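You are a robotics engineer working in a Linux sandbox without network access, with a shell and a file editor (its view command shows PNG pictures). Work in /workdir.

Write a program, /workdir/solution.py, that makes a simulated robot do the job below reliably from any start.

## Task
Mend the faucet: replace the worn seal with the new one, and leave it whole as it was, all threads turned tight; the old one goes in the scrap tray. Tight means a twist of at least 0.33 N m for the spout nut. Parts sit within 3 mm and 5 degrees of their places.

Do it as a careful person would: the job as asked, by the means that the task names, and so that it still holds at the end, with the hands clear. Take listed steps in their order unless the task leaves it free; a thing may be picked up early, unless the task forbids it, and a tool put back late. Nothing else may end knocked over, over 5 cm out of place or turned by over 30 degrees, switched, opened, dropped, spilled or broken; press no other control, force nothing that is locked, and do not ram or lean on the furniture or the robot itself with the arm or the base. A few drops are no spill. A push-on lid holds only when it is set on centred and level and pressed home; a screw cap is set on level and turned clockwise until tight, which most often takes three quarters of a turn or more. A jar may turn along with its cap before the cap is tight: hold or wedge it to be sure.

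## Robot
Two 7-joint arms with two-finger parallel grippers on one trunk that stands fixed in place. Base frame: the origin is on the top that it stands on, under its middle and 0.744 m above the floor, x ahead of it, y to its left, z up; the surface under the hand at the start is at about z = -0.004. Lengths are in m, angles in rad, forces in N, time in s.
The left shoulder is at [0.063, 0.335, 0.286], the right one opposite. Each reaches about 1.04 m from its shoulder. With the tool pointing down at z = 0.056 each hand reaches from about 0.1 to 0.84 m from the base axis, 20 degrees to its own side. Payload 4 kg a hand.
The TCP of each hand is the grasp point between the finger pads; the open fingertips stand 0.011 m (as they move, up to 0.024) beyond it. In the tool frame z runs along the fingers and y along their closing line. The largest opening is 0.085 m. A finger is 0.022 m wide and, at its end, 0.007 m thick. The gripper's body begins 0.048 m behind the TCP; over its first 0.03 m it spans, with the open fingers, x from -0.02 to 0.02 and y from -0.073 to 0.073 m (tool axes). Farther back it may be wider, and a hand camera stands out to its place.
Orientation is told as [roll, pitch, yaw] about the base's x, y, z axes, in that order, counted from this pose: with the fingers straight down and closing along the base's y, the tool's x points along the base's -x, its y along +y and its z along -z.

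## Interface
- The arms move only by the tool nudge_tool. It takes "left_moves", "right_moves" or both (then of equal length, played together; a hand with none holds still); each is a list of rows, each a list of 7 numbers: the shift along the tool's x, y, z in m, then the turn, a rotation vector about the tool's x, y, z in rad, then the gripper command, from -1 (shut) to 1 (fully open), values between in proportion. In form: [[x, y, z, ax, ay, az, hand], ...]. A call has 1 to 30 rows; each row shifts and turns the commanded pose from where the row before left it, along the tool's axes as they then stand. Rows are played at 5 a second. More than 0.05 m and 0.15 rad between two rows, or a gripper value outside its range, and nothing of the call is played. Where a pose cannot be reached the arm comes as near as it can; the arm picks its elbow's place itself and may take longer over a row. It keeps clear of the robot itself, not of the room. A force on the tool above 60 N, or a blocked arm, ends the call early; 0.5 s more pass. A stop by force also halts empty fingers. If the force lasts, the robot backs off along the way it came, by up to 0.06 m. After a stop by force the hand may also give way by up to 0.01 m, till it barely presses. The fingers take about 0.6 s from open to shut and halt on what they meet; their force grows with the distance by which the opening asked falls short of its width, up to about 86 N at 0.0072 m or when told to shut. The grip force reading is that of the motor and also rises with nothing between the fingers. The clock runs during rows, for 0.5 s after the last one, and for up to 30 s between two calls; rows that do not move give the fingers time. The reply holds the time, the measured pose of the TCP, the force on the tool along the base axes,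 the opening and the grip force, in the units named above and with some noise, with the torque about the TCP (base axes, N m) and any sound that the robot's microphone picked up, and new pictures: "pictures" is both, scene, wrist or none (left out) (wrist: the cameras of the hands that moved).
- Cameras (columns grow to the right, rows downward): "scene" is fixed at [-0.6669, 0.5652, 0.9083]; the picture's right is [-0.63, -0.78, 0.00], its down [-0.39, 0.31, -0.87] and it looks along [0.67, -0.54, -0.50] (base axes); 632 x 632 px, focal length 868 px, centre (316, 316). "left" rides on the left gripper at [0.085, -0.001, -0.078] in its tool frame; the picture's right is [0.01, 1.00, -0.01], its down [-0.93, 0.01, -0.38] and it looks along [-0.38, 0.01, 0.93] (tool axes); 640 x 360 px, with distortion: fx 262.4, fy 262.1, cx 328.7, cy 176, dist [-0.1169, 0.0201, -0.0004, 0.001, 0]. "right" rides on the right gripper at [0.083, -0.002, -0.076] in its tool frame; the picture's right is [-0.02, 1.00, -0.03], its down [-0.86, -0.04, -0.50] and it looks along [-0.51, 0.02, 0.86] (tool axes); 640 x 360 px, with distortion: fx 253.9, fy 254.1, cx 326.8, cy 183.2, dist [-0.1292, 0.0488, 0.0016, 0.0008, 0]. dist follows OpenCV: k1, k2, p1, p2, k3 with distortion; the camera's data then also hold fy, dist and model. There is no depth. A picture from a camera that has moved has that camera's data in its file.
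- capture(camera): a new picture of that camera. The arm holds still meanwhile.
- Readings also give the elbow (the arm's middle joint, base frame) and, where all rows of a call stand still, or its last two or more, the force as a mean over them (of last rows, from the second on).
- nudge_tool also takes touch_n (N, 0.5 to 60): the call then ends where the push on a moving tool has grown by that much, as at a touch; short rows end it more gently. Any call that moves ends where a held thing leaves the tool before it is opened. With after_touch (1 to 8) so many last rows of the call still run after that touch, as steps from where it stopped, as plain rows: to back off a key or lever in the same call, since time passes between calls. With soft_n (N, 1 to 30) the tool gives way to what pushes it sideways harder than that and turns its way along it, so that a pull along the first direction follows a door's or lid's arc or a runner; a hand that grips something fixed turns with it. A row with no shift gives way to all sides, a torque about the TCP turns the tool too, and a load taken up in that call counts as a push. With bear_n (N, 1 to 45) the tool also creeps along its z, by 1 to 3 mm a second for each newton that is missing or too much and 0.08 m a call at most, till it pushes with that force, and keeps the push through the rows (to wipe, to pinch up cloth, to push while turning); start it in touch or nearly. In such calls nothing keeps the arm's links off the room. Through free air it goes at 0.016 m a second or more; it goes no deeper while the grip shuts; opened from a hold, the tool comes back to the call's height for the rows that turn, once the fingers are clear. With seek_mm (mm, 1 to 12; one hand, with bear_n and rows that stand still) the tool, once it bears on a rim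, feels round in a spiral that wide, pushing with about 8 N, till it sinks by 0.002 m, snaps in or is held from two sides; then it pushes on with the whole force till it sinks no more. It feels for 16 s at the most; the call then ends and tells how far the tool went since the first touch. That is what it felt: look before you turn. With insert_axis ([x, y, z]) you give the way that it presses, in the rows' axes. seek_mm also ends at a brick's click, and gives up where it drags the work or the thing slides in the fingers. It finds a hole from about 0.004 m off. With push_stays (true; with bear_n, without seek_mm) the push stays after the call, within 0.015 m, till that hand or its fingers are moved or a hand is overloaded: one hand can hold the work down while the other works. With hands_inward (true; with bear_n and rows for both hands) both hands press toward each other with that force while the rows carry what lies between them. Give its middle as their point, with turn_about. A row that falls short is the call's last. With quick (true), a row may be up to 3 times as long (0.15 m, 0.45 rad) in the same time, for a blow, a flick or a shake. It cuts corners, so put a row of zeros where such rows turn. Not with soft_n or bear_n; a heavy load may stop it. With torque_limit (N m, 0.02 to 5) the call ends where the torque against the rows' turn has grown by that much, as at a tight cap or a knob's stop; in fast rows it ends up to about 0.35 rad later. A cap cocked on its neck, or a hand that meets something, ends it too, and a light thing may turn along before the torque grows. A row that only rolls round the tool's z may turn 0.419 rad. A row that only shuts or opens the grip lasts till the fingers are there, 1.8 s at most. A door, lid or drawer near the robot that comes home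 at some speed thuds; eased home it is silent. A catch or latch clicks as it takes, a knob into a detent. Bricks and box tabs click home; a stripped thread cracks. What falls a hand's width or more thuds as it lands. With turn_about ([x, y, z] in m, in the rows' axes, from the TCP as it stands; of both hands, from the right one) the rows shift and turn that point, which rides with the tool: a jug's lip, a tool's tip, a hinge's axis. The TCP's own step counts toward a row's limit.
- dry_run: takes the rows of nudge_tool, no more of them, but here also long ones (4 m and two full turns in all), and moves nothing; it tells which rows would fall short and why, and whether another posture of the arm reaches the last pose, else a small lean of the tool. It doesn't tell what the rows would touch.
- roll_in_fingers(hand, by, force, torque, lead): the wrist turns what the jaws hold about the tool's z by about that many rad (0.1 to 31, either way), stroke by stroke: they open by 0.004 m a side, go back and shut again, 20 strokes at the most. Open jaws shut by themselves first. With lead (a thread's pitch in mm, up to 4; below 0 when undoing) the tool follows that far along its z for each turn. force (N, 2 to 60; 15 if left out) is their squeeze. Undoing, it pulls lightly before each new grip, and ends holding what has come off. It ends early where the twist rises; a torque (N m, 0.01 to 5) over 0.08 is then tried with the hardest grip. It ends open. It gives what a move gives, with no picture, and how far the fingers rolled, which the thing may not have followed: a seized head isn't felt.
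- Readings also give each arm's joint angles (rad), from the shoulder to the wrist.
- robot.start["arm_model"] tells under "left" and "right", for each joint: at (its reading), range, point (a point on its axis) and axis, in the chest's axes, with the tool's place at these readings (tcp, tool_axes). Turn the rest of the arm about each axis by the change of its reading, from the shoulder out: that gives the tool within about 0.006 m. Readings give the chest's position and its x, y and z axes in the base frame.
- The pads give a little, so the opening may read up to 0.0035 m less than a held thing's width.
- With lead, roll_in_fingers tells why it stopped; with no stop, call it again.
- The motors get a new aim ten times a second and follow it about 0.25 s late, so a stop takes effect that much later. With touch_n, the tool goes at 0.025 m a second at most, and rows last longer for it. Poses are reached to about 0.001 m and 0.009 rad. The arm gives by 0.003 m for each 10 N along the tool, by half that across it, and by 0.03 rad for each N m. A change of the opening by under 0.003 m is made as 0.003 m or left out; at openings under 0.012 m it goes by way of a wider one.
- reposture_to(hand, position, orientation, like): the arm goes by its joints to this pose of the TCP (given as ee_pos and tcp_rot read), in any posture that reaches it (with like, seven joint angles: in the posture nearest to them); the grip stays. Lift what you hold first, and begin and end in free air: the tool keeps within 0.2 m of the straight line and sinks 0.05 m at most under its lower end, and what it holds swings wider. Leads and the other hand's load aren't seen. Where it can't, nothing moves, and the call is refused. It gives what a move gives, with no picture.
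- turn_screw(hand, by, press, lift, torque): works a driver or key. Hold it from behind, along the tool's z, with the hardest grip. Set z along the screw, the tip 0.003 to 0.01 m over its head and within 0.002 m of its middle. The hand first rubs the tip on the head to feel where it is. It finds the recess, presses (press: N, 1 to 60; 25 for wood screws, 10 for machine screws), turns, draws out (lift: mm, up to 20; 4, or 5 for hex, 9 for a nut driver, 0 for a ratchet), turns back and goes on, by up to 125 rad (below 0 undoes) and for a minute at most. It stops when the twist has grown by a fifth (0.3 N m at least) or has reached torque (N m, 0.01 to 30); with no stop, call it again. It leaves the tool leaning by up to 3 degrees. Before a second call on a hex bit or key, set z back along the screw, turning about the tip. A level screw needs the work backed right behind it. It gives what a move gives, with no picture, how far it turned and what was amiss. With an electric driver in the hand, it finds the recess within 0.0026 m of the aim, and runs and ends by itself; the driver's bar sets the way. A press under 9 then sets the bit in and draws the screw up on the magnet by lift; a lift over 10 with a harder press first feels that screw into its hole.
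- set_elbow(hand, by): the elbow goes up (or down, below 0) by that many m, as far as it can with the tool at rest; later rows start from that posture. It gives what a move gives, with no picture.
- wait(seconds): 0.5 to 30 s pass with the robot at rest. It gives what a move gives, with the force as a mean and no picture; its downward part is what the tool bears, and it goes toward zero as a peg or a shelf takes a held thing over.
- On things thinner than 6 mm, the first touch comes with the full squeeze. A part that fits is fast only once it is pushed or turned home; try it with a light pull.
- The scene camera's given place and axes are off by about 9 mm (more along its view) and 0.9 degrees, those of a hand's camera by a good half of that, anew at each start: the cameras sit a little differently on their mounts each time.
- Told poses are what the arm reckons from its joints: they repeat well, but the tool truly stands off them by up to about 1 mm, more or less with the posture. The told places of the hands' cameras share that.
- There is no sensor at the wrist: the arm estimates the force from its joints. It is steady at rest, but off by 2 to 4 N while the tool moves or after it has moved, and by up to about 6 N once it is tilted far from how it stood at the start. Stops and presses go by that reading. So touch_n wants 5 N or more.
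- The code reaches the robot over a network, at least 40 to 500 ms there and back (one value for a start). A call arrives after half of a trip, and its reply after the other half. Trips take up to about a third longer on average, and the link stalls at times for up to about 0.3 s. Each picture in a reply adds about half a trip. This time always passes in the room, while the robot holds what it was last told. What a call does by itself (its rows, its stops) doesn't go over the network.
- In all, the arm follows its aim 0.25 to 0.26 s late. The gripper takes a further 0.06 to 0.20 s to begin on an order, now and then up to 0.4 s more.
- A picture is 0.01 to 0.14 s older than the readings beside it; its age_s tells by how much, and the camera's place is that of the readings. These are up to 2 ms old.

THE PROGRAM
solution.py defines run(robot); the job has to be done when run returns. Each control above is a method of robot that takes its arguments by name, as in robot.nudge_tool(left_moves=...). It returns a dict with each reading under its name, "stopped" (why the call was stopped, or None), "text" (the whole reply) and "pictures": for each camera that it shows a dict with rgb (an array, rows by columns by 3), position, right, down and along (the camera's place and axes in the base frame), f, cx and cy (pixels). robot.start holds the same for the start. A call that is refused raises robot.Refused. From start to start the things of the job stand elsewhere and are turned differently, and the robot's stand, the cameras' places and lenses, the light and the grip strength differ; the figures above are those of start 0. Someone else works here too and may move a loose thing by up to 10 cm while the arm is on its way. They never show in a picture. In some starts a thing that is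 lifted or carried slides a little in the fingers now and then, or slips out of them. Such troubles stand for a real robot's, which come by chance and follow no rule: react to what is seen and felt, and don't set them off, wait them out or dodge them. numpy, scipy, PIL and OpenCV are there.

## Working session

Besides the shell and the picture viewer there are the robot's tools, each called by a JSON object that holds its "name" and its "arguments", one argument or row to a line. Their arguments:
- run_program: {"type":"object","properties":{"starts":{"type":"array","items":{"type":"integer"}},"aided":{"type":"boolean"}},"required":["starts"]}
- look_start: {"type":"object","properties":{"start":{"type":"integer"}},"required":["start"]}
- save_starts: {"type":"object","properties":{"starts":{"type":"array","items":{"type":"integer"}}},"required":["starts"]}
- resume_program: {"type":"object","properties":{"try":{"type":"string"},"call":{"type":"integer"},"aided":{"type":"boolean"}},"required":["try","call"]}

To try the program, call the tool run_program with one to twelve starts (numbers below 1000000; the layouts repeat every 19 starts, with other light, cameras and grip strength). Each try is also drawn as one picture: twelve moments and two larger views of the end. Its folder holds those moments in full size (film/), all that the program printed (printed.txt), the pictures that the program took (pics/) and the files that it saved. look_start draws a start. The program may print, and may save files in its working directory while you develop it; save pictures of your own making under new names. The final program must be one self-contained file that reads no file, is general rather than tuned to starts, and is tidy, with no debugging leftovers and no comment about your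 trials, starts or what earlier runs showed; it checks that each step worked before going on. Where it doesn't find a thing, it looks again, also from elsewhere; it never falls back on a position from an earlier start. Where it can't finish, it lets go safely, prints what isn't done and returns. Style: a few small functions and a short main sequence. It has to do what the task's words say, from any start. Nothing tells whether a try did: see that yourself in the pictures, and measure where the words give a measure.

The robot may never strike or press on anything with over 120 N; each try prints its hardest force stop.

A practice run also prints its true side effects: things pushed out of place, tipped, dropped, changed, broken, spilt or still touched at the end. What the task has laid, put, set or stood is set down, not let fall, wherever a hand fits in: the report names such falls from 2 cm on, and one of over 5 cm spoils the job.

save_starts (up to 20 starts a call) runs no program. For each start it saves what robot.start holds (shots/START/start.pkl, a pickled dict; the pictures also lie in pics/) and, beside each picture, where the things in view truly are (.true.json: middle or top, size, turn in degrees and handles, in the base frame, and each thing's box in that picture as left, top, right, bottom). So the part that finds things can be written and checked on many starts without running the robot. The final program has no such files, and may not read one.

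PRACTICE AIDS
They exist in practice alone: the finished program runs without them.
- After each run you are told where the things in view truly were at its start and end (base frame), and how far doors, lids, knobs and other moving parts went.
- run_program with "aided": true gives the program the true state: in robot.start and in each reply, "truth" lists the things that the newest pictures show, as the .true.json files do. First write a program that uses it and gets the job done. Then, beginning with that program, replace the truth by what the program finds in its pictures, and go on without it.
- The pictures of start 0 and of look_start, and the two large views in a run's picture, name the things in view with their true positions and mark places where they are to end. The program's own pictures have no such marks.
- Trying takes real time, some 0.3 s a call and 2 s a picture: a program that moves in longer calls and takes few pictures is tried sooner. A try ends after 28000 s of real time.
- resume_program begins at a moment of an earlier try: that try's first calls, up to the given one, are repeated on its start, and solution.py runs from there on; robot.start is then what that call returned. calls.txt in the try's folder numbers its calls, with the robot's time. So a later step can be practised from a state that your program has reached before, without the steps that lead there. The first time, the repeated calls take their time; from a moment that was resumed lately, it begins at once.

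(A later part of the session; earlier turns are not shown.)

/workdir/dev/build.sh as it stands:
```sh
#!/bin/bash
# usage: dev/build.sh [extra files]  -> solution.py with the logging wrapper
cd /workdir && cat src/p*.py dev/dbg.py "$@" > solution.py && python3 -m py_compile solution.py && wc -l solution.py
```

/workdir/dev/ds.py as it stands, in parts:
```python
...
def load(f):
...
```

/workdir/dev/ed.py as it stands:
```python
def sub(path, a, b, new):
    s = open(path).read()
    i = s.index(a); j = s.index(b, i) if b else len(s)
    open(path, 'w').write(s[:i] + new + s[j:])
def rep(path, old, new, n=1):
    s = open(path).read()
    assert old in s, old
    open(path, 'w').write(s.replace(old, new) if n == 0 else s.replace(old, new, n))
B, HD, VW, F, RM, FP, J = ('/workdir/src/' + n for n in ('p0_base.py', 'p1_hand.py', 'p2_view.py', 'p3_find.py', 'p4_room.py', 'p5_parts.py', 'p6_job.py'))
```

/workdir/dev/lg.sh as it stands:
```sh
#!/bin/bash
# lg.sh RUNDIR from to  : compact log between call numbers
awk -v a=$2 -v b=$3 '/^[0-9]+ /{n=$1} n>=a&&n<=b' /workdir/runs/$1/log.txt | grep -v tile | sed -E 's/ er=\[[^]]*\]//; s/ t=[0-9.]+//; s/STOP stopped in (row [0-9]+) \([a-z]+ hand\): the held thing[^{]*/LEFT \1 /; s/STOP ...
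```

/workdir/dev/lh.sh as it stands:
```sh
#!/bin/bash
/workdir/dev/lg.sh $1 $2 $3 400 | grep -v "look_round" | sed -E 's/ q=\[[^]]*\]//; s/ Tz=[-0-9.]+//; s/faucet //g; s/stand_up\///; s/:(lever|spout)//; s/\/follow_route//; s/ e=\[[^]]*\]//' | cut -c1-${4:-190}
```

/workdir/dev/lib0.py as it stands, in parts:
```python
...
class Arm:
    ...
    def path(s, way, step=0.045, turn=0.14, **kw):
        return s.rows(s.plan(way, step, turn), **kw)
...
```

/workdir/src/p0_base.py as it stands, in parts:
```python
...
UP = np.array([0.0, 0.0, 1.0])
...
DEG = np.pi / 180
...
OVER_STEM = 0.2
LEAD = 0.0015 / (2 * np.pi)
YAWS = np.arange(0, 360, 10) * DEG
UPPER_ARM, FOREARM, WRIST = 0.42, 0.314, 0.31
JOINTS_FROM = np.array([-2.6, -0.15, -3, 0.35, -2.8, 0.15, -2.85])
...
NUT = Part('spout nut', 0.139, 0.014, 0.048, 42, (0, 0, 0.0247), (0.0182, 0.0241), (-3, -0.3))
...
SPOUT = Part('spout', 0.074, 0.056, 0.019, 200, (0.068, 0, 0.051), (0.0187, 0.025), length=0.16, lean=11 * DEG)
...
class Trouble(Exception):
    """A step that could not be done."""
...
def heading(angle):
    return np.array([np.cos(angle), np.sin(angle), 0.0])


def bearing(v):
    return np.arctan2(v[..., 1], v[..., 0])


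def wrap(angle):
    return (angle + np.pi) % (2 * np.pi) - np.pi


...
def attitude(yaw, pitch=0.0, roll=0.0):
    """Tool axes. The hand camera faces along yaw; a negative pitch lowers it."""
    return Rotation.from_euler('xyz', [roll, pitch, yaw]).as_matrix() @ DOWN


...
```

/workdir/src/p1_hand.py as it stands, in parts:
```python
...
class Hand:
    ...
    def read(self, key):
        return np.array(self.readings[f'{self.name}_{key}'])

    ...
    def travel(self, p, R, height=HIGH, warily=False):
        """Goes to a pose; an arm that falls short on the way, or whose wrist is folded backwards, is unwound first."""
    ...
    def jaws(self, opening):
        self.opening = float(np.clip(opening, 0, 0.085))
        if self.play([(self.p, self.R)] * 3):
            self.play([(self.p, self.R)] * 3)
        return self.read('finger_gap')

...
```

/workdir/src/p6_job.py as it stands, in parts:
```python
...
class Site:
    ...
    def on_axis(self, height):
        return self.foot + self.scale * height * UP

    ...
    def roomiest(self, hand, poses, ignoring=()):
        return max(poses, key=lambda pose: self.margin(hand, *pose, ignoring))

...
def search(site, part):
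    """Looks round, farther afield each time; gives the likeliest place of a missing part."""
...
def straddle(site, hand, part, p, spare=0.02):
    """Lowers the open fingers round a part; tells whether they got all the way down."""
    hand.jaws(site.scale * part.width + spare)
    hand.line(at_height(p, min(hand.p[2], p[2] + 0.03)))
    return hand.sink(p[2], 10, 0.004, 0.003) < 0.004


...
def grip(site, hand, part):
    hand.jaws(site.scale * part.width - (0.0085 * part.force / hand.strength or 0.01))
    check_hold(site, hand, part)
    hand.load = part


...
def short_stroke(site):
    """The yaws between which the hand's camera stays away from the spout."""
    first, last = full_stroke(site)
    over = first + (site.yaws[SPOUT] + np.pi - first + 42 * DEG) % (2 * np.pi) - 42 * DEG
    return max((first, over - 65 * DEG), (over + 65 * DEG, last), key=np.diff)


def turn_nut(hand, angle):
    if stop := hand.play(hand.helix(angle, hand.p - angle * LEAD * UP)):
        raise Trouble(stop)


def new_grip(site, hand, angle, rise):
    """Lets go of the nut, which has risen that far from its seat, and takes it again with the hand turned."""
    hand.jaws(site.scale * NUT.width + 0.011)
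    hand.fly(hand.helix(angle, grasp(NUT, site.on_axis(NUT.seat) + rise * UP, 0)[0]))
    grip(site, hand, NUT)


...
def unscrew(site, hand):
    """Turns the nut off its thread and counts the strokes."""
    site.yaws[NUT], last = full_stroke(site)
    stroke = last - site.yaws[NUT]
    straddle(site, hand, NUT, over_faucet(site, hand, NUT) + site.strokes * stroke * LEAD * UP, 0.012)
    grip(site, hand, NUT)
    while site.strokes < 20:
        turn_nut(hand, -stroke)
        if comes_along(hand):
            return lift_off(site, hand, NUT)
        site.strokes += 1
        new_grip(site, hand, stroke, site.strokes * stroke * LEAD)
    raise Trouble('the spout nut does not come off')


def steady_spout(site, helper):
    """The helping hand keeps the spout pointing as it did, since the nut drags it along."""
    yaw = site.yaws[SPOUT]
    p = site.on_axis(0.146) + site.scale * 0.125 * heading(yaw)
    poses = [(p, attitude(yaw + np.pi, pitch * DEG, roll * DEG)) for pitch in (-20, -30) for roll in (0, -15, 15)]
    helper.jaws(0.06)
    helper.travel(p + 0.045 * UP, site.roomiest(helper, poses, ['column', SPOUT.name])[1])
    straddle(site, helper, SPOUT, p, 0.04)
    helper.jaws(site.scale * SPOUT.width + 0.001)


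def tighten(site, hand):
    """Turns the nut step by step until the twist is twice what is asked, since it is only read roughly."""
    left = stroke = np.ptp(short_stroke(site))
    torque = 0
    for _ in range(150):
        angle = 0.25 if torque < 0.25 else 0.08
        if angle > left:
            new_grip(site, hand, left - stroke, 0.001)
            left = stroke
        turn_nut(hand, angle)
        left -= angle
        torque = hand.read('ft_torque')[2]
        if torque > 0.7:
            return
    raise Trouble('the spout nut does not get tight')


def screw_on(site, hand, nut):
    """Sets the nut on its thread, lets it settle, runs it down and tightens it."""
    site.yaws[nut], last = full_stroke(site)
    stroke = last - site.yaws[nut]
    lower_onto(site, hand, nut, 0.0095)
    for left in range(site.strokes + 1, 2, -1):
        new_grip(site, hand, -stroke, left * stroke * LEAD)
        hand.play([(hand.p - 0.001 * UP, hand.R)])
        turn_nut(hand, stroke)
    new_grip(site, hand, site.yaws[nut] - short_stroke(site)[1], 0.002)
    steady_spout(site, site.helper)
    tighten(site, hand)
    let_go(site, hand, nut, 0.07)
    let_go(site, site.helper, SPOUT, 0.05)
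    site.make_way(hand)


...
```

```bash
cd /workdir; cp -r src old/src_ctx8b; cat > dev/t24.py <<'E'
exec(open('/workdir/dev/ds.py').read())
for f in sorted(sum((glob.glob(f'/workdir/runs/{p}*/calls.pkl') for p in sys.argv[1:]), [])):
    D=pickle.load(open(f,'rb')); st=D['state']; T0=D['T0']; n=int(re.search(r'start(\d+)',f).group(1))
    ax=np.array(T0['trim dome']['centre']); m0=np.array(T0['spout']['centre']); b0=bearing(m0-ax); u=heading(b0); w=heading(b0+np.pi/2)
    cur=m0; seq={}; ring=np.array(T0['slip ring']['centre'])
    for c in D['calls']:
        for t in c['reply'].get('truth') or []:
            if t['name']=='spout': cur=np.array(t['centre'])
        for key in 'fit_spout/let_go/line','screw_on/new_grip','steady_spout/jaws','screw_on/tighten','screw_on/let_go/line':
            if key in c['tag']: seq[key]=(cur-m0)
        if 'steady_spout/jaws' in c['tag']: hp=np.array(c['reply'][c['hand']+'_ee_pos']); g=c['reply'][c['hand']+'_finger_gap']; a=np.array(c['reply'][c['hand']+'_tcp_rot']); ff=c['reply'][c['hand']+'_finger_force']; h=c['hand'][0]
    print('%d L%2d est-true %4.1f sp-lv %.1f foot %4.1f hand %s %4.1f gap %.1f ff %2.0f roll %3.0f'%(n,n%19,wrap(st['yaws']['spout']-b0)/DEG,wrap(st['yaws']['spout']-(T0['faucet lever']['yaw']+90)*DEG)/DEG,(st['foot']-ax)@w*1e3,h,(hp-ax)@w*1e3,g*1e3-19*st['scale'],ff,a[0]/DEG),'| tang',' '.join('%4.1f'%(d@w*1e3) for d in seq.values()),'| end %4.1f rad %4.1f z %4.1f'%((cur-m0)@w*1e3,(cur-m0)@u*1e3,(cur-m0)[2]*1e3))
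E
python3 dev/t24.py 039 041 | sort -k2.2,3n | cut -c1-150
```

```text
171 L 0 est-true -0.0 sp-lv 74.5 foot -0.1 hand l -1.9 gap 3.7 ff 19 roll -15 | tang  0.1  0.1  2.1  2.0  2.0 | end  2.0 rad -0.2 z  0.0
175 L 4 est-true  0.1 sp-lv 74.7 foot  0.4 hand l  0.8 gap 0.9 ff  0 roll  -0 | tang -0.9 -0.9  0.4  0.0  0.0 | end  0.0 rad  0.0 z  0.0
176 L 5 est-true  0.4 sp-lv 75.5 foot  0.5 hand l  1.8 gap 0.8 ff  0 roll  -0 | tang  1.0  2.0  1.0  1.0  1.0 | end  1.0 rad -0.1 z  1.0
177 L 6 est-true -0.2 sp-lv 74.7 foot -0.0 hand l -1.4 gap 1.4 ff  0 roll   0 | tang -1.3 -0.9 -0.9 -1.7 -1.7 | end -1.7 rad -1.4 z  2.0
179 L 8 est-true  0.8 sp-lv 75.2 foot -0.2 hand l  0.9 gap 4.5 ff 16 roll -15 | tang  1.0  1.0  3.0  2.0  2.0 | end  2.0 rad -0.1 z  0.0
179 L 8 est-true  0.8 sp-lv 75.2 foot -0.2 hand l  1.4 gap 4.5 ff 17 roll -15 | tang  0.0  0.0  3.0  2.0  2.0 | end  2.0 rad -0.1 z  0.0
180 L 9 est-true -0.1 sp-lv 74.7 foot  0.1 hand l -0.3 gap 1.3 ff  0 roll   0 | tang -0.3 -1.2 -1.2 -0.6 -0.6 | end -0.6 rad -1.9 z  1.0
183 L12 est-true  0.4 sp-lv 74.7 foot  0.4 hand l  0.4 gap 4.4 ff 21 roll -15 | tang  0.0  0.0  3.0  2.0  2.0 | end  2.0 rad -0.1 z  0.0
185 L14 est-true  0.9 sp-lv 75.5 foot  0.2 hand l  0.7 gap 3.5 ff 15 roll -14 | tang  0.9  0.0  3.2  2.8  2.8 | end  2.8 rad -1.0 z  0.0
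186 L15 est-true -0.7 sp-lv 74.5 foot -0.6 hand l -2.9 gap 3.9 ff 26 roll -15 | tang -3.2 -3.2  1.0 -0.3 -0.3 | end -0.3 rad -1.0 z  0.0
187 L16 est-true -0.1 sp-lv 75.5 foot -0.0 hand r -1.4 gap 4.0 ff 21 roll -15 | tang -0.9 -0.9  2.2  2.2  2.2 | end  2.2 rad  0.3 z  0.0
188 L17 est-true  0.4 sp-lv 74.7 foot -0.1 hand l -0.6 gap 4.0 ff 16 roll -14 | tang  0.0 -1.0  2.2  0.6  0.6 | end -8.5 rad -0.4 z  1.0
189 L18 est-true  0.0 sp-lv 75.5 foot  0.3 hand l -1.7 gap 4.2 ff 20 roll -14 | tang -1.4 -1.4  1.4  0.9  0.9 | end  0.9 rad -0.5 z  1.0
191 L 1 est-true  1.0 sp-lv 75.8 foot -0.6 hand l  0.6 gap 1.5 ff  0 roll   0 | tang  0.0 -1.4  0.0 -0.3 -0.3 | end -0.3 rad -1.4 z  2.0
192 L 2 est-true -0.6 sp-lv 74.3 foot  0.0 hand l -3.0 gap 4.1 ff 22 roll -14 | tang -1.9 -1.9  0.3  0.0  0.0 | end  0.0 rad  0.0 z  0.0
193 L 3 est-true  0.4 sp-lv 75.0 foot -0.4 hand l  1.4 gap 4.9 ff 17 roll  14 | tang  0.5  0.5 -0.9 -1.4 -1.4 | end -1.4 rad -0.4 z -1.0
197 L 7 est-true -0.0 sp-lv 75.2 foot -0.3 hand l -0.9 gap 1.7 ff  0 roll  -0 | tang -2.2 -2.2 -0.9 -1.4 -1.4 | end -1.4 rad -0.4 z  1.0
200 L10 est-true  0.1 sp-lv 75.0 foot  0.1 hand r -0.7 gap 3.7 ff 20 roll -15 | tang  0.4  0.4  2.2  2.2  2.2 | end  2.2 rad  0.1 z  0.0
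201 L11 est-true -0.1 sp-lv 74.7 foot -0.6 hand l -2.3 gap 3.4 ff 16 roll -15 | tang -1.0 -1.0  1.3  1.0  1.0 | end  1.0 rad -0.3 z  0.0
203 L13 est-true  0.6 sp-lv 74.7 foot -0.3 hand l -0.5 gap 0.9 ff  0 roll   0 | tang -0.9 -0.9 -0.9 -0.5 -0.5 | end -0.5 rad -0.9 z  0.0
204 L14 est-true  1.1 sp-lv 75.8 foot  0.4 hand l  0.4 gap 3.2 ff 25 roll -14 | tang  1.9  1.9  2.2  1.9  1.9 | end  1.9 rad -0.7 z  0.0
206 L16 est-true -0.1 sp-lv 75.5 foot  0.6 hand r -0.9 gap 4.4 ff 27 roll -14 | tang  0.3  0.3  2.2  2.2  2.2 | end  2.2 rad  0.3 z  0.0
207 L17 est-true  0.9 sp-lv 75.2 foot  0.0 hand l  1.1 gap 4.6 ff 20 roll -15 | tang  0.0  0.0  3.2  2.9  2.9 | end  2.9 rad -0.9 z  1.0
214 L 5 est-true  0.6 sp-lv 75.8 foot  0.3 hand l -0.9 gap 4.0 ff 23 roll -14 | tang  1.0  1.0  2.0  1.0  1.0 | end  1.0 rad -0.1 z  1.0
```

```bash
cd /workdir && python3 - <<'E'
import sys; sys.path.insert(0,'dev')
from ed import *
sub(J, "    p = site.on_axis(0.146) + site.scale * 0.125", "    straddle(site, helper, SPOUT, p, 0.04)", '''    crest = site.on_axis(0.1335) + site.scale * 0.119 * heading(yaw)
    slants = [attitude(yaw + np.pi, pitch * DEG, roll * DEG) for pitch in (-20, -30) for roll in (0, -15, 15)]
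    p, R = site.roomiest(helper, [(crest - 0.0135 * R[:, 2], R) for R in slants], ['column', SPOUT.name])
    helper.jaws(0.06)
    helper.travel(p + 0.045 * UP, R)
''')
E
dev/lh.sh 041_start191 60 68 220; dev/lh.sh 041_start200 188 202 200;  awk '/^[0-9]+ t=/{print $3}' runs/041_start201/log.txt | sed -E 's/^([a-z_]+\/[a-z_]+).*:/\1:/' | uniq -c | awk '$1>8' | head -20
```

```text
60 pull_off/straddle/jaws l p=[317.5 109.8 244.8] a=[-42 0 1] F=[-1 -0 2] g=48.1/48.1 ff=0
61 pull_off/straddle/line l p=[316.5 110.4 217.7] a=[-42 0 1] F=[-0 -0 0] g=48.1/48.1 ff=0
62 pull_off/straddle/sink l p=[316.5 109.8 188.0] a=[-42 0 1] F=[-0 -1 1] g=48.1/48.1 ff=0
63 pull_off/grip/jaws l p=[315.7 109.3 188.4] a=[-42 0 0] F=[-2 -3 1] g=30.1/14.7 ff=61.5
64 pull_off/lift_off/line l p=[316.7 110.5 212.6] a=[-42 0 1] F=[0 0 1] g=20.9/14.7 ff=2.5 {'heard': 'pop'} * lever [373 65 109] yaw -144 tilt 146 * worn seal [315 110 62] yaw -132 tilt 0
65 pull_off/lift_off/line l p=[316.7 110.3 212.4] a=[-42 0 1] F=[0 0 1] g=14.8/14.7 ff=0.1 LEFT row 1 * lever [381 33 10] yaw -13 tilt 53 * leaflet [497 -117 135] yaw -132 tilt 0
66 pull_off/lift_off/line l p=[315.6 109.6 216.6] a=[-42 0 1] F=[-1 -0 1] g=14.8/14.7 ff=0 * lever [393 31 6] yaw -13 tilt 27
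67 pull_off/lift_off/grip/jaws l p=[315.8 109.9 216.6] a=[-42 0 1] F=[-0 -0 1] g=14.8/14.7 ff=0.1
 ASTRAY lever the lever is not in the fingers
68 recover/recover/let_go/jaws l p=[315.6 110.1 216.9] a=[-42 0 1] F=[-1 -0 1] g=48.1/48.1 ff=0


188 pull_off/tamp/jaws:worn l p=[532.2 -74.2 245.6] a=[-100 -39 -0] F=[0 1 -1] g=42.9/42.8 ff=0
189 pull_off/tamp/sink:worn l p=[532.4 -73.6 98.3] a=[-100 -39 -0] F=[1 2 -1] g=42.9/42.8 ff=0.1
190 pull_off/tamp/sink:worn l p=[532.4 -74.2 93.3] a=[-100 -39 0] F=[0 1 1] g=42.9/42.8 ff=0 TOUCH * worn seal [531 -80 65] yaw 170 tilt 0 in l [13.2 -0.4 25.7]
191 pull_off/tamp/line:worn l p=[532.4 -74 98.4] a=[-100 -39 0] F=[-1 1 -4] g=42.9/42.8 ff=0.1
192 pull_off/straddle/jaws:worn l p=[532.4 -74.1 98.3] a=[-100 -39 -0] F=[-1 1 -4] g=62.1/61.6 ff=0
193 pull_off/straddle/line:worn l p=[532.4 -74.1 98.3] a=[-100 -39 -0] F=[-1 1 -4] g=62.1/61.6 ff=0
194 pull_off/straddle/sink:worn l p=[532.3 -73.8 82.6] a=[-100 -39 -0] F=[-0 2 -1] g=62.1/61.6 ff=0
195 pull_off/jaws:worn l p=[531.6 -73.5 82.5] a=[-100 -39 -0] F=[-3 4 -1] g=48.9/45.9 ff=21.3 * worn seal [530 -81 65] yaw 170 tilt 0 in l [5.1 -0.3 18.4]
196 pull_off/jaws:worn l p=[531.5 -73.5 82.5] a=[-100 -39 -0] F=[1 2 -2] g=56.4/55.9 ff=0.1 * worn seal [530 -80 65] yaw 170 tilt 0 in l [5.8 -0.3 17.8]
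197 pull_off/cradle/jaws:worn l p=[531.6 -73.5 82.5] a=[-100 -39 -0] F=[1 1 -1] g=49.5/49.6 ff=1.1
198 pull_off/lift_off/line:worn l p=[531.7 -73.8 106.2] a=[-100 -39 -0] F=[-0 1 -1] g=49.5/49.6 ff=0.7 * worn seal [531 -81 87] yaw 170 tilt 1 in l [6.5 0.6 19.5]
199 pull_off/lift_off/line:worn l p=[532.2 -74.4 217.6] a=[-100 -39 -0] F=[0 0 -1] g=49.2/49.6 ff=0.1 * worn seal [531 -80 125] yaw 172 tilt 12
200 pull_off/lift_off/line:worn l p=[532.2 -74.1 217.1] a=[-100 -39 -0] F=[-0 0 -1] g=49.2/49.6 ff=0.1
201 pull_off/lift_off/grip/jaws:worn l p=[532.2 -74.2 217.1] a=[-100 -39 -0] F=[0 0 -1] g=41.1/41.6 ff=0.1
 ASTRAY worn seal the worn seal is not in the fingers
202 recover/recover/let_go/jaws:worn l p=[532.4 -74.2 217.1] a=[-100 -39 -0] F=[0 0 -1] g=69.3/69.6 ff=0

    186 screw_on/tighten:nut
     10 fit_lever/press_on:lever
```

```bash
cd /workdir; grep -c "crest" src/p6_job.py; dev/lh.sh 041_start200 203 220 170; grep "unscrew/comes_along\|screw_on/turn_nut\|screw_on/lower_onto/sink" -A1 runs/041_start201/log.txt | grep -o "unscrew/comes_along\|screw_on/turn_nut\|lower_onto/sink\|spout nut \[[^]]*\] yaw [-0-9.]*" | uniq | tr '\n' ' ' | sed 's/spout nut//g; s/unscrew\/comes_along/u/g; s/screw_on\/turn_nut/S/g'; echo; grep -c "tighten/turn_nut" runs/04[1]*/log.txt runs/039*/log.txt | sed 's/runs\///; s/\/log.txt//' | tr '\n' ' '
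```

```text
2

203 recover/recover/let_go/line:worn l p=[531.8 -74 226.8] a=[-100 -39 -0] F=[0 2 -2] g=69.3/69.6 ff=0.1
204 recover/recover/rise_clear/line:worn l p=[532.8 -73.8 240.0] a=[-100 -39 -0] F=[0 1 -3] g=69.3/69.6 ff=0
205 pull_off/over_faucet/travel:worn l p=[532.5 -74.2 246.6] a=[-100 -39 0] F=[-1 2 -3] g=69.3/69.6 ff=0.1
206 pull_off/tamp/jaws:worn l p=[532.5 -74.1 246.5] a=[-100 -39 0] F=[-1 2 -3] g=43.2/42.8 ff=0.2
207 pull_off/tamp/sink:worn l p=[532.1 -74.1 98.9] a=[-100 -39 0] F=[1 4 -3] g=43.2/42.8 ff=0 * worn seal [531 -80 65] yaw 173 tilt 0 in l [16.5 -0.1 30.2]
208 pull_off/tamp/sink:worn l p=[532.5 -74 93.2] a=[-100 -39 0] F=[1 3 -1] g=43.5/42.8 ff=0 TOUCH
209 pull_off/tamp/line:worn l p=[532.2 -74.2 98.7] a=[-100 -39 0] F=[1 2 -0] g=43.2/42.8 ff=0
210 pull_off/straddle/jaws:worn l p=[532.2 -74.2 98.4] a=[-100 -39 0] F=[1 2 -0] g=61.2/61.6 ff=0.1
211 pull_off/straddle/line:worn l p=[532.2 -74.2 98.4] a=[-100 -39 0] F=[1 2 -1] g=61.2/61.6 ff=0
212 pull_off/straddle/sink:worn l p=[532.2 -73.9 81.9] a=[-100 -39 0] F=[-1 0 -2] g=61.2/61.6 ff=0.1
213 pull_off/jaws:worn l p=[531.5 -73.9 82.1] a=[-100 -39 0] F=[0 1 -2] g=48.9/45.9 ff=20.9 * worn seal [530 -80 65] yaw 173 tilt 0 in l [5.9 -0.4 17.2]
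214 pull_off/jaws:worn l p=[531.5 -73.9 82.1] a=[-100 -39 0] F=[1 1 -2] g=56.4/55.9 ff=0.1
215 pull_off/cradle/jaws:worn l p=[531.5 -73.9 82.0] a=[-100 -39 0] F=[1 1 -2] g=49.5/49.6 ff=0.8
216 pull_off/lift_off/line:worn l p=[532 -74.2 106.6] a=[-100 -39 0] F=[1 2 -4] g=49.5/49.6 ff=0.7 * worn seal [531 -80 89] yaw 173 tilt 3 in l [6.5 0 17.4]
217 pull_off/lift_off/line:worn l p=[532.7 -74.3 216.8] a=[-100 -39 0] F=[-0 -1 -3] g=49.5/49.6 ff=1 * worn seal [531 -81 198] yaw 173 tilt 4 in l [6.4 -0.5 19.0]
218 pull_off/lift_off/line:worn l p=[532.7 -74.3 216.7] a=[-100 -39 0] F=[-0 -1 -3] g=49.5/49.6 ff=0.3
219 pull_off/lift_off/grip/jaws:worn l p=[532.7 -74.3 216.6] a=[-100 -39 0] F=[-0 -1 -2] g=40.5/41.6 ff=6.3 * worn seal [531 -81 196] yaw 174 tilt 5 in l [7.6 -0.5 20.4]
 roomiest [376 141 56] [106 -15 -0] margin 0.025 ease 0.55
220 scrap/descend/travel:worn l p=[391.6 86.4 300.4] a=[106 -4 0] F=[0 1 -2] g=40.8/41.6 ff=5.7 * worn seal [393 81 280] yaw 21 tilt 39 in l [7.1 0.1 19.9]

u  [359 158 137] yaw 93.0 u  [359 158 140] yaw -82.0 u  [359 158 139] yaw -82.0 u  [360 159 146] yaw -166.0 lower_onto/sink  [359 158 140] yaw -82.0 S  [359 158 139] yaw -4.0 S  [359 158 138] yaw 85.0 S  [359 158 137] yaw 175.0 S  [359 158 136] yaw -96.0 S  [359 158 135] yaw -6.0 S  [359 158 134] yaw 84.0 S  [359 158 133] yaw 174.0 
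041_start179:40 041_start191:60 041_start192:23 041_start193:40 041_start197:61 041_start200:34 041_start201:141 041_start203:41 041_start204:47 041_start206:40 041_start207:36 041_start214:79 039_start171:39 039_start175:34 039_start176:75 039_start177:68 039_start179:41 039_start180:35 039_start183:32 039_start185:41 039_start186:36 039_start187:41 039_start188:57 039_start189:47 
```

```bash
cd /workdir && cat > dev/t25.py <<'E'
import pickle,sys,numpy as np
for r in sys.argv[1:]:
    D=pickle.load(open(f'/workdir/runs/{r}/calls.pkl','rb')); o=[]; y=None
    for c in D['calls']:
        y0=y
        for t in c['reply'].get('truth') or []:
            if t['name']=='spout nut': y=t['yaw']
        h=c['hand']; R=c['reply']
        if 'tighten/turn_nut' in c['tag']: o.append('%.0f:%.0f'%(-((y-y0+180)%360-180),R[h+'_ft_torque'][2]*100))
        elif 'screw_on' in c['tag'] and 'new_grip/grip' in c['tag'] and o: o.append('|g%.0f ff%.0f|'%(R[h+'_ft_torque'][2]*100,R[h+'_finger_force']))
    print(r,' '.join(o))
E
python3 dev/t25.py 041_start201 041_start214
```

```text
041_start201 14:-2 14:-7 15:-7 14:0 15:3 14:-23 |g-16 ff39| 14:-7 16:-12 15:-3 15:4 14:-6 15:-7 |g-5 ff38| 15:-25 15:-5 15:-8 14:-11 15:-5 15:-19 |g-6 ff39| 14:-4 15:8 14:8 15:-8 14:15 15:-13 |g1 ff35| 14:-7 15:5 14:0 14:4 15:-3 14:0 |g-9 ff42| 14:15 15:8 14:16 13:20 2:-23 -0:44 |g29 ff42| -0:28 -0:-29 -0:45 -0:44 -0:25 -0:11 -0:62 -0:45 -0:35 -0:29 -0:-2 -0:48 |g-6 ff46| -0:17 -0:50 -0:36 -0:42 -0:36 -0:5 -0:53 -0:61 -0:36 -0:18 -0:52 -0:64 |g-32 ff46| -0:24 -0:56 -0:66 -0:47 -0:15 -0:32 -0:59 -0:50 -0:59 -0:16 -0:68 -0:43 |g9 ff41| -0:20 -0:52 -0:63 -0:40 -0:34 -0:9 -0:69 -0:4 -0:-6 -0:54 |g-29 ff46| -0:25 -0:-3 -0:56 -0:42 -0:33 -0:2 -0:68 -0:37 -0:22 -0:-18 |g-26 ff42| -0:-18 -0:39 -0:27 -0:20 -0:61 -0:44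 -0:30 -0:22 -0:46 -0:47 |g5 ff46| -0:28 -0:4 -0:43 -0:22 -0:-11 -0:58 -0:10 -0:-4 |g-25 ff42| -0:-27 -0:50 -0:34 -0:-9 -0:55 -0:44 -0:47 -0:8 -0:68 -0:48 |g-10 ff46| -0:29 -0:-15 -0:31 -0:44 -0:24 -0:34 -0:53 -0:39 -0:28 -0:25 -0:-9 -0:50 |g2 ff46| -0:35 -0:8 -0:58 -0:50 -0:22 -0:23 -0:42 -0:18 -0:80
041_start214 15:9 14:6 14:12 15:14 14:8 14:1 |g23 ff41| 15:10 14:7 15:-5 14:-4 14:18 15:5 |g13 ff50| 15:15 14:-2 14:9 15:25 4:26 5:1 14:21 15:19 |g4 ff41| 15:11 14:4 14:13 14:6 15:15 15:16 |g14 ff42| 14:0 14:16 15:5 14:12 14:8 15:28 5:17 |g10 ff41| 14:10 15:16 14:19 14:14 15:17 14:19 |g11 ff50| 14:19 14:8 15:17 14:20 14:12 15:7 |g17 ff50| 15:21 14:16 14:19 14:2 15:9 14:2 |g14 ff49| 15:14 14:8 14:-3 15:11 14:32 5:21 14:31 5:35 |g16 ff50| 4:12 15:14 14:21 14:20 15:25 4:14 15:28 4:4 |g19 ff50| 14:16 14:24 14:19 15:9 14:7 15:34 4:18 |g-5 ff50| 14:7 15:34 4:31 5:14 13:79
```

```bash
cd /workdir; cat > dev/t26.py <<'E'
import pickle,sys,glob,numpy as np
for f in sorted(sum((glob.glob(f'/workdir/runs/{p}*/calls.pkl') for p in sys.argv[1:]), [])):
    D=pickle.load(open(f,'rb')); o=[]; y=None
    for c in D['calls']:
        y0=y
        for t in c['reply'].get('truth') or []:
            if t['name']=='spout nut': y=t['yaw']
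        h=c['hand']; R=c['reply']
        if 'tighten' in c['tag'] and 'turn_nut' in c['tag']: o.append((-((y-y0+180)%360-180),R[h+'_ft_torque'][2]*100,R[h+'_finger_force']))
    if not o: continue
    o=np.array(o); fr=o[(o[:,0]>3.5)][:-1]
    print(f.split('/')[3][:3],f.split('/')[3][9:],'n%d free %.0f+-%.0f max %.0f ff%.0f |'%(len(o),fr[:,1].mean(),fr[:,1].std(),fr[:,1].max(),o[-1,2]),' '.join('%.0f:%.0f'%(a+0.01,b) for a,b,_ in o[-5:]))
E
python3 dev/t26.py 034 039 041
```

```text
034 115 n53 free -1+-9 max 19 ff36 | 15:-9 15:3 14:8 14:19 13:74
034 116 n28 free 11+-12 max 60 ff34 | 14:23 10:60 0:38 0:20 5:76
034 117 n40 free 3+-6 max 20 ff40 | 14:0 13:9 11:20 11:50 2:88
034 121 n62 free 14+-6 max 32 ff33 | 14:15 14:32 4:34 1:46 2:85
034 124 n32 free 3+-8 max 21 ff54 | 14:9 14:15 4:59 0:18 0:98
034 125 n51 free 10+-10 max 42 ff30 | 0:58 0:55 0:39 0:23 0:71
034 127 n41 free -12+-13 max 35 ff60 | 14:-31 14:35 4:38 3:53 3:79
034 130 n32 free -16+-10 max 5 ff42 | 0:-20 0:65 0:46 0:21 0:92
039 171 n39 free 6+-9 max 28 ff41 | 0:68 0:59 0:42 0:21 0:80
039 175 n34 free 6+-8 max 38 ff40 | 14:-6 15:4 14:38 3:43 4:97
039 176 n75 free 1+-9 max 39 ff31 | 14:0 14:29 5:39 4:16 12:127
039 177 n68 free -7+-11 max 52 ff53 | 14:-14 14:-4 15:-24 12:52 4:88
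039 179 n41 free -4+-11 max 21 ff41 | 14:11 15:21 14:8 14:33 0:156
039 180 n35 free -5+-7 max 7 ff38 | 15:-9 14:6 10:59 0:25 0:101
039 183 n32 free 16+-10 max 52 ff31 | 14:24 14:9 14:52 4:53 1:141
039 185 n41 free 5+-10 max 28 ff44 | 14:28 4:40 3:33 1:-5 0:83
039 186 n36 free 18+-13 max 40 ff59 | 5:30 4:17 14:37 4:4 6:163
039 187 n41 free 24+-12 max 47 ff36 | 4:39 4:34 5:21 14:47 5:78
039 188 n57 free 16+-8 max 31 ff37 | 15:28 4:29 4:31 5:39 2:97
039 189 n47 free -2+-10 max 36 ff48 | 15:22 14:36 4:17 2:70 0:73
041 179 n40 free -8+-9 max 18 ff38 | 14:-20 14:-27 15:-1 14:18 12:105
041 191 n60 free 15+-8 max 33 ff55 | 15:11 14:24 11:58 1:32 1:90
041 192 n23 free 4+-8 max 21 ff48 | 15:14 14:2 14:1 14:17 10:74
041 193 n40 free 9+-14 max 44 ff31 | 4:42 5:4 11:23 14:16 10:105
041 197 n61 free 8+-7 max 25 ff45 | 15:22 14:25 3:26 4:68 2:87
041 200 n34 free 4+-14 max 57 ff44 | 14:57 1:39 0:11 8:41 3:72
041 201 n141 free -3+-10 max 16 ff36 | 0:22 0:23 0:42 0:18 0:80
041 203 n41 free 4+-14 max 51 ff76 | 15:31 4:4 14:15 14:51 4:84
041 204 n47 free 16+-10 max 44 ff44 | 14:29 4:63 2:61 0:8 3:106
041 206 n40 free 22+-15 max 50 ff56 | 5:50 5:28 4:37 4:53 2:187
041 207 n36 free 13+-8 max 31 ff38 | 4:28 4:14 15:19 14:57 1:90
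041 214 n79 free 14+-9 max 35 ff50 | 14:7 15:34 4:31 5:14 13:79
```

```bash
cd /workdir && python3 - <<'E'
import sys; sys.path.insert(0,'dev')
from ed import *
sub(J, 'def tighten(site, hand):', 'def screw_on(', '''def tighten(site, hand):
    """Turns the nut step by step, gripping harder if the pads slip. The twist is read only roughly, so it has to pass what is asked by far."""
    left = stroke = np.ptp(short_stroke(site))
    readings, twist, force = [], 0, NUT.force
    for enough in np.linspace(1.9, 1.2, 240) * TIGHT:
        angle = 0.25 if twist < 0.25 else 0.08
        if angle > left:
            force *= 1.4 if twist > 0.4 else 1
            new_grip(site, hand, left - stroke, 0.001, force)
            left = stroke
        turn_nut(hand, angle)
        left -= angle
        readings.append(hand.read('ft_torque')[2])
        *_, second, twist = np.sort([0, *readings[-6:]]) - np.clip(np.median(readings[:15]), -0.1, 0.3)
        if second > enough or twist > 2.7 * TIGHT:
            return
    raise Trouble('the spout nut does not get tight')


''')
rep(J, 'def new_grip(site, hand, angle, rise):', 'def new_grip(site, hand, angle, rise, force=NUT.force):')
rep(J, '''rise * UP, 0)[0]))
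    grip(site, hand, NUT)''', '''rise * UP, 0)[0]))
    grip(site, hand, NUT._replace(force=force))''')
rep(B, 'LEAD = 0.0015 / (2 * np.pi)\n', 'LEAD = 0.0015 / (2 * np.pi)\nTIGHT = 0.33\n')
E
cat dev/tight.py | head -20; dev/build.sh
```

```text
# tight.py N RUN... : last N tightening steps: torque / helper's share / nut, ring, spout yaw
exec(open('/workdir/dev/ds.py').read())
for f in sorted(sum((glob.glob(f'/workdir/runs/{p}*/calls.pkl') for p in sys.argv[2:]), [])):
    D=pickle.load(open(f,'rb')); st=D['state']; out=[]
    for c in D['calls']:
        t=c['tag']; h=c['hand']; r=c['reply']; o='left' if h=='right' else 'right'
        if t.startswith('tighten') and ('turn_nut' in t or 'twist' in t):
            T={x['name']:x for x in r.get('truth') or []}
            arm=np.array(r[o+'_ee_pos'])-st['foot']; M=np.cross(arm,r[o+'_force'])[2]+r[o+'_ft_torque'][2]
            out.append(f"{r[h+'_ft_torque'][2]:.2f}/{M:.2f} "+','.join(f"{T[k]['yaw']:.0f}" if k in T else '' for k in ('spout nut','slip ring','spout')))
    if out: print(f.split('start')[1].split('/')[0], ' | '.join(out[-int(sys.argv[1]):]))
1495 solution.py
```

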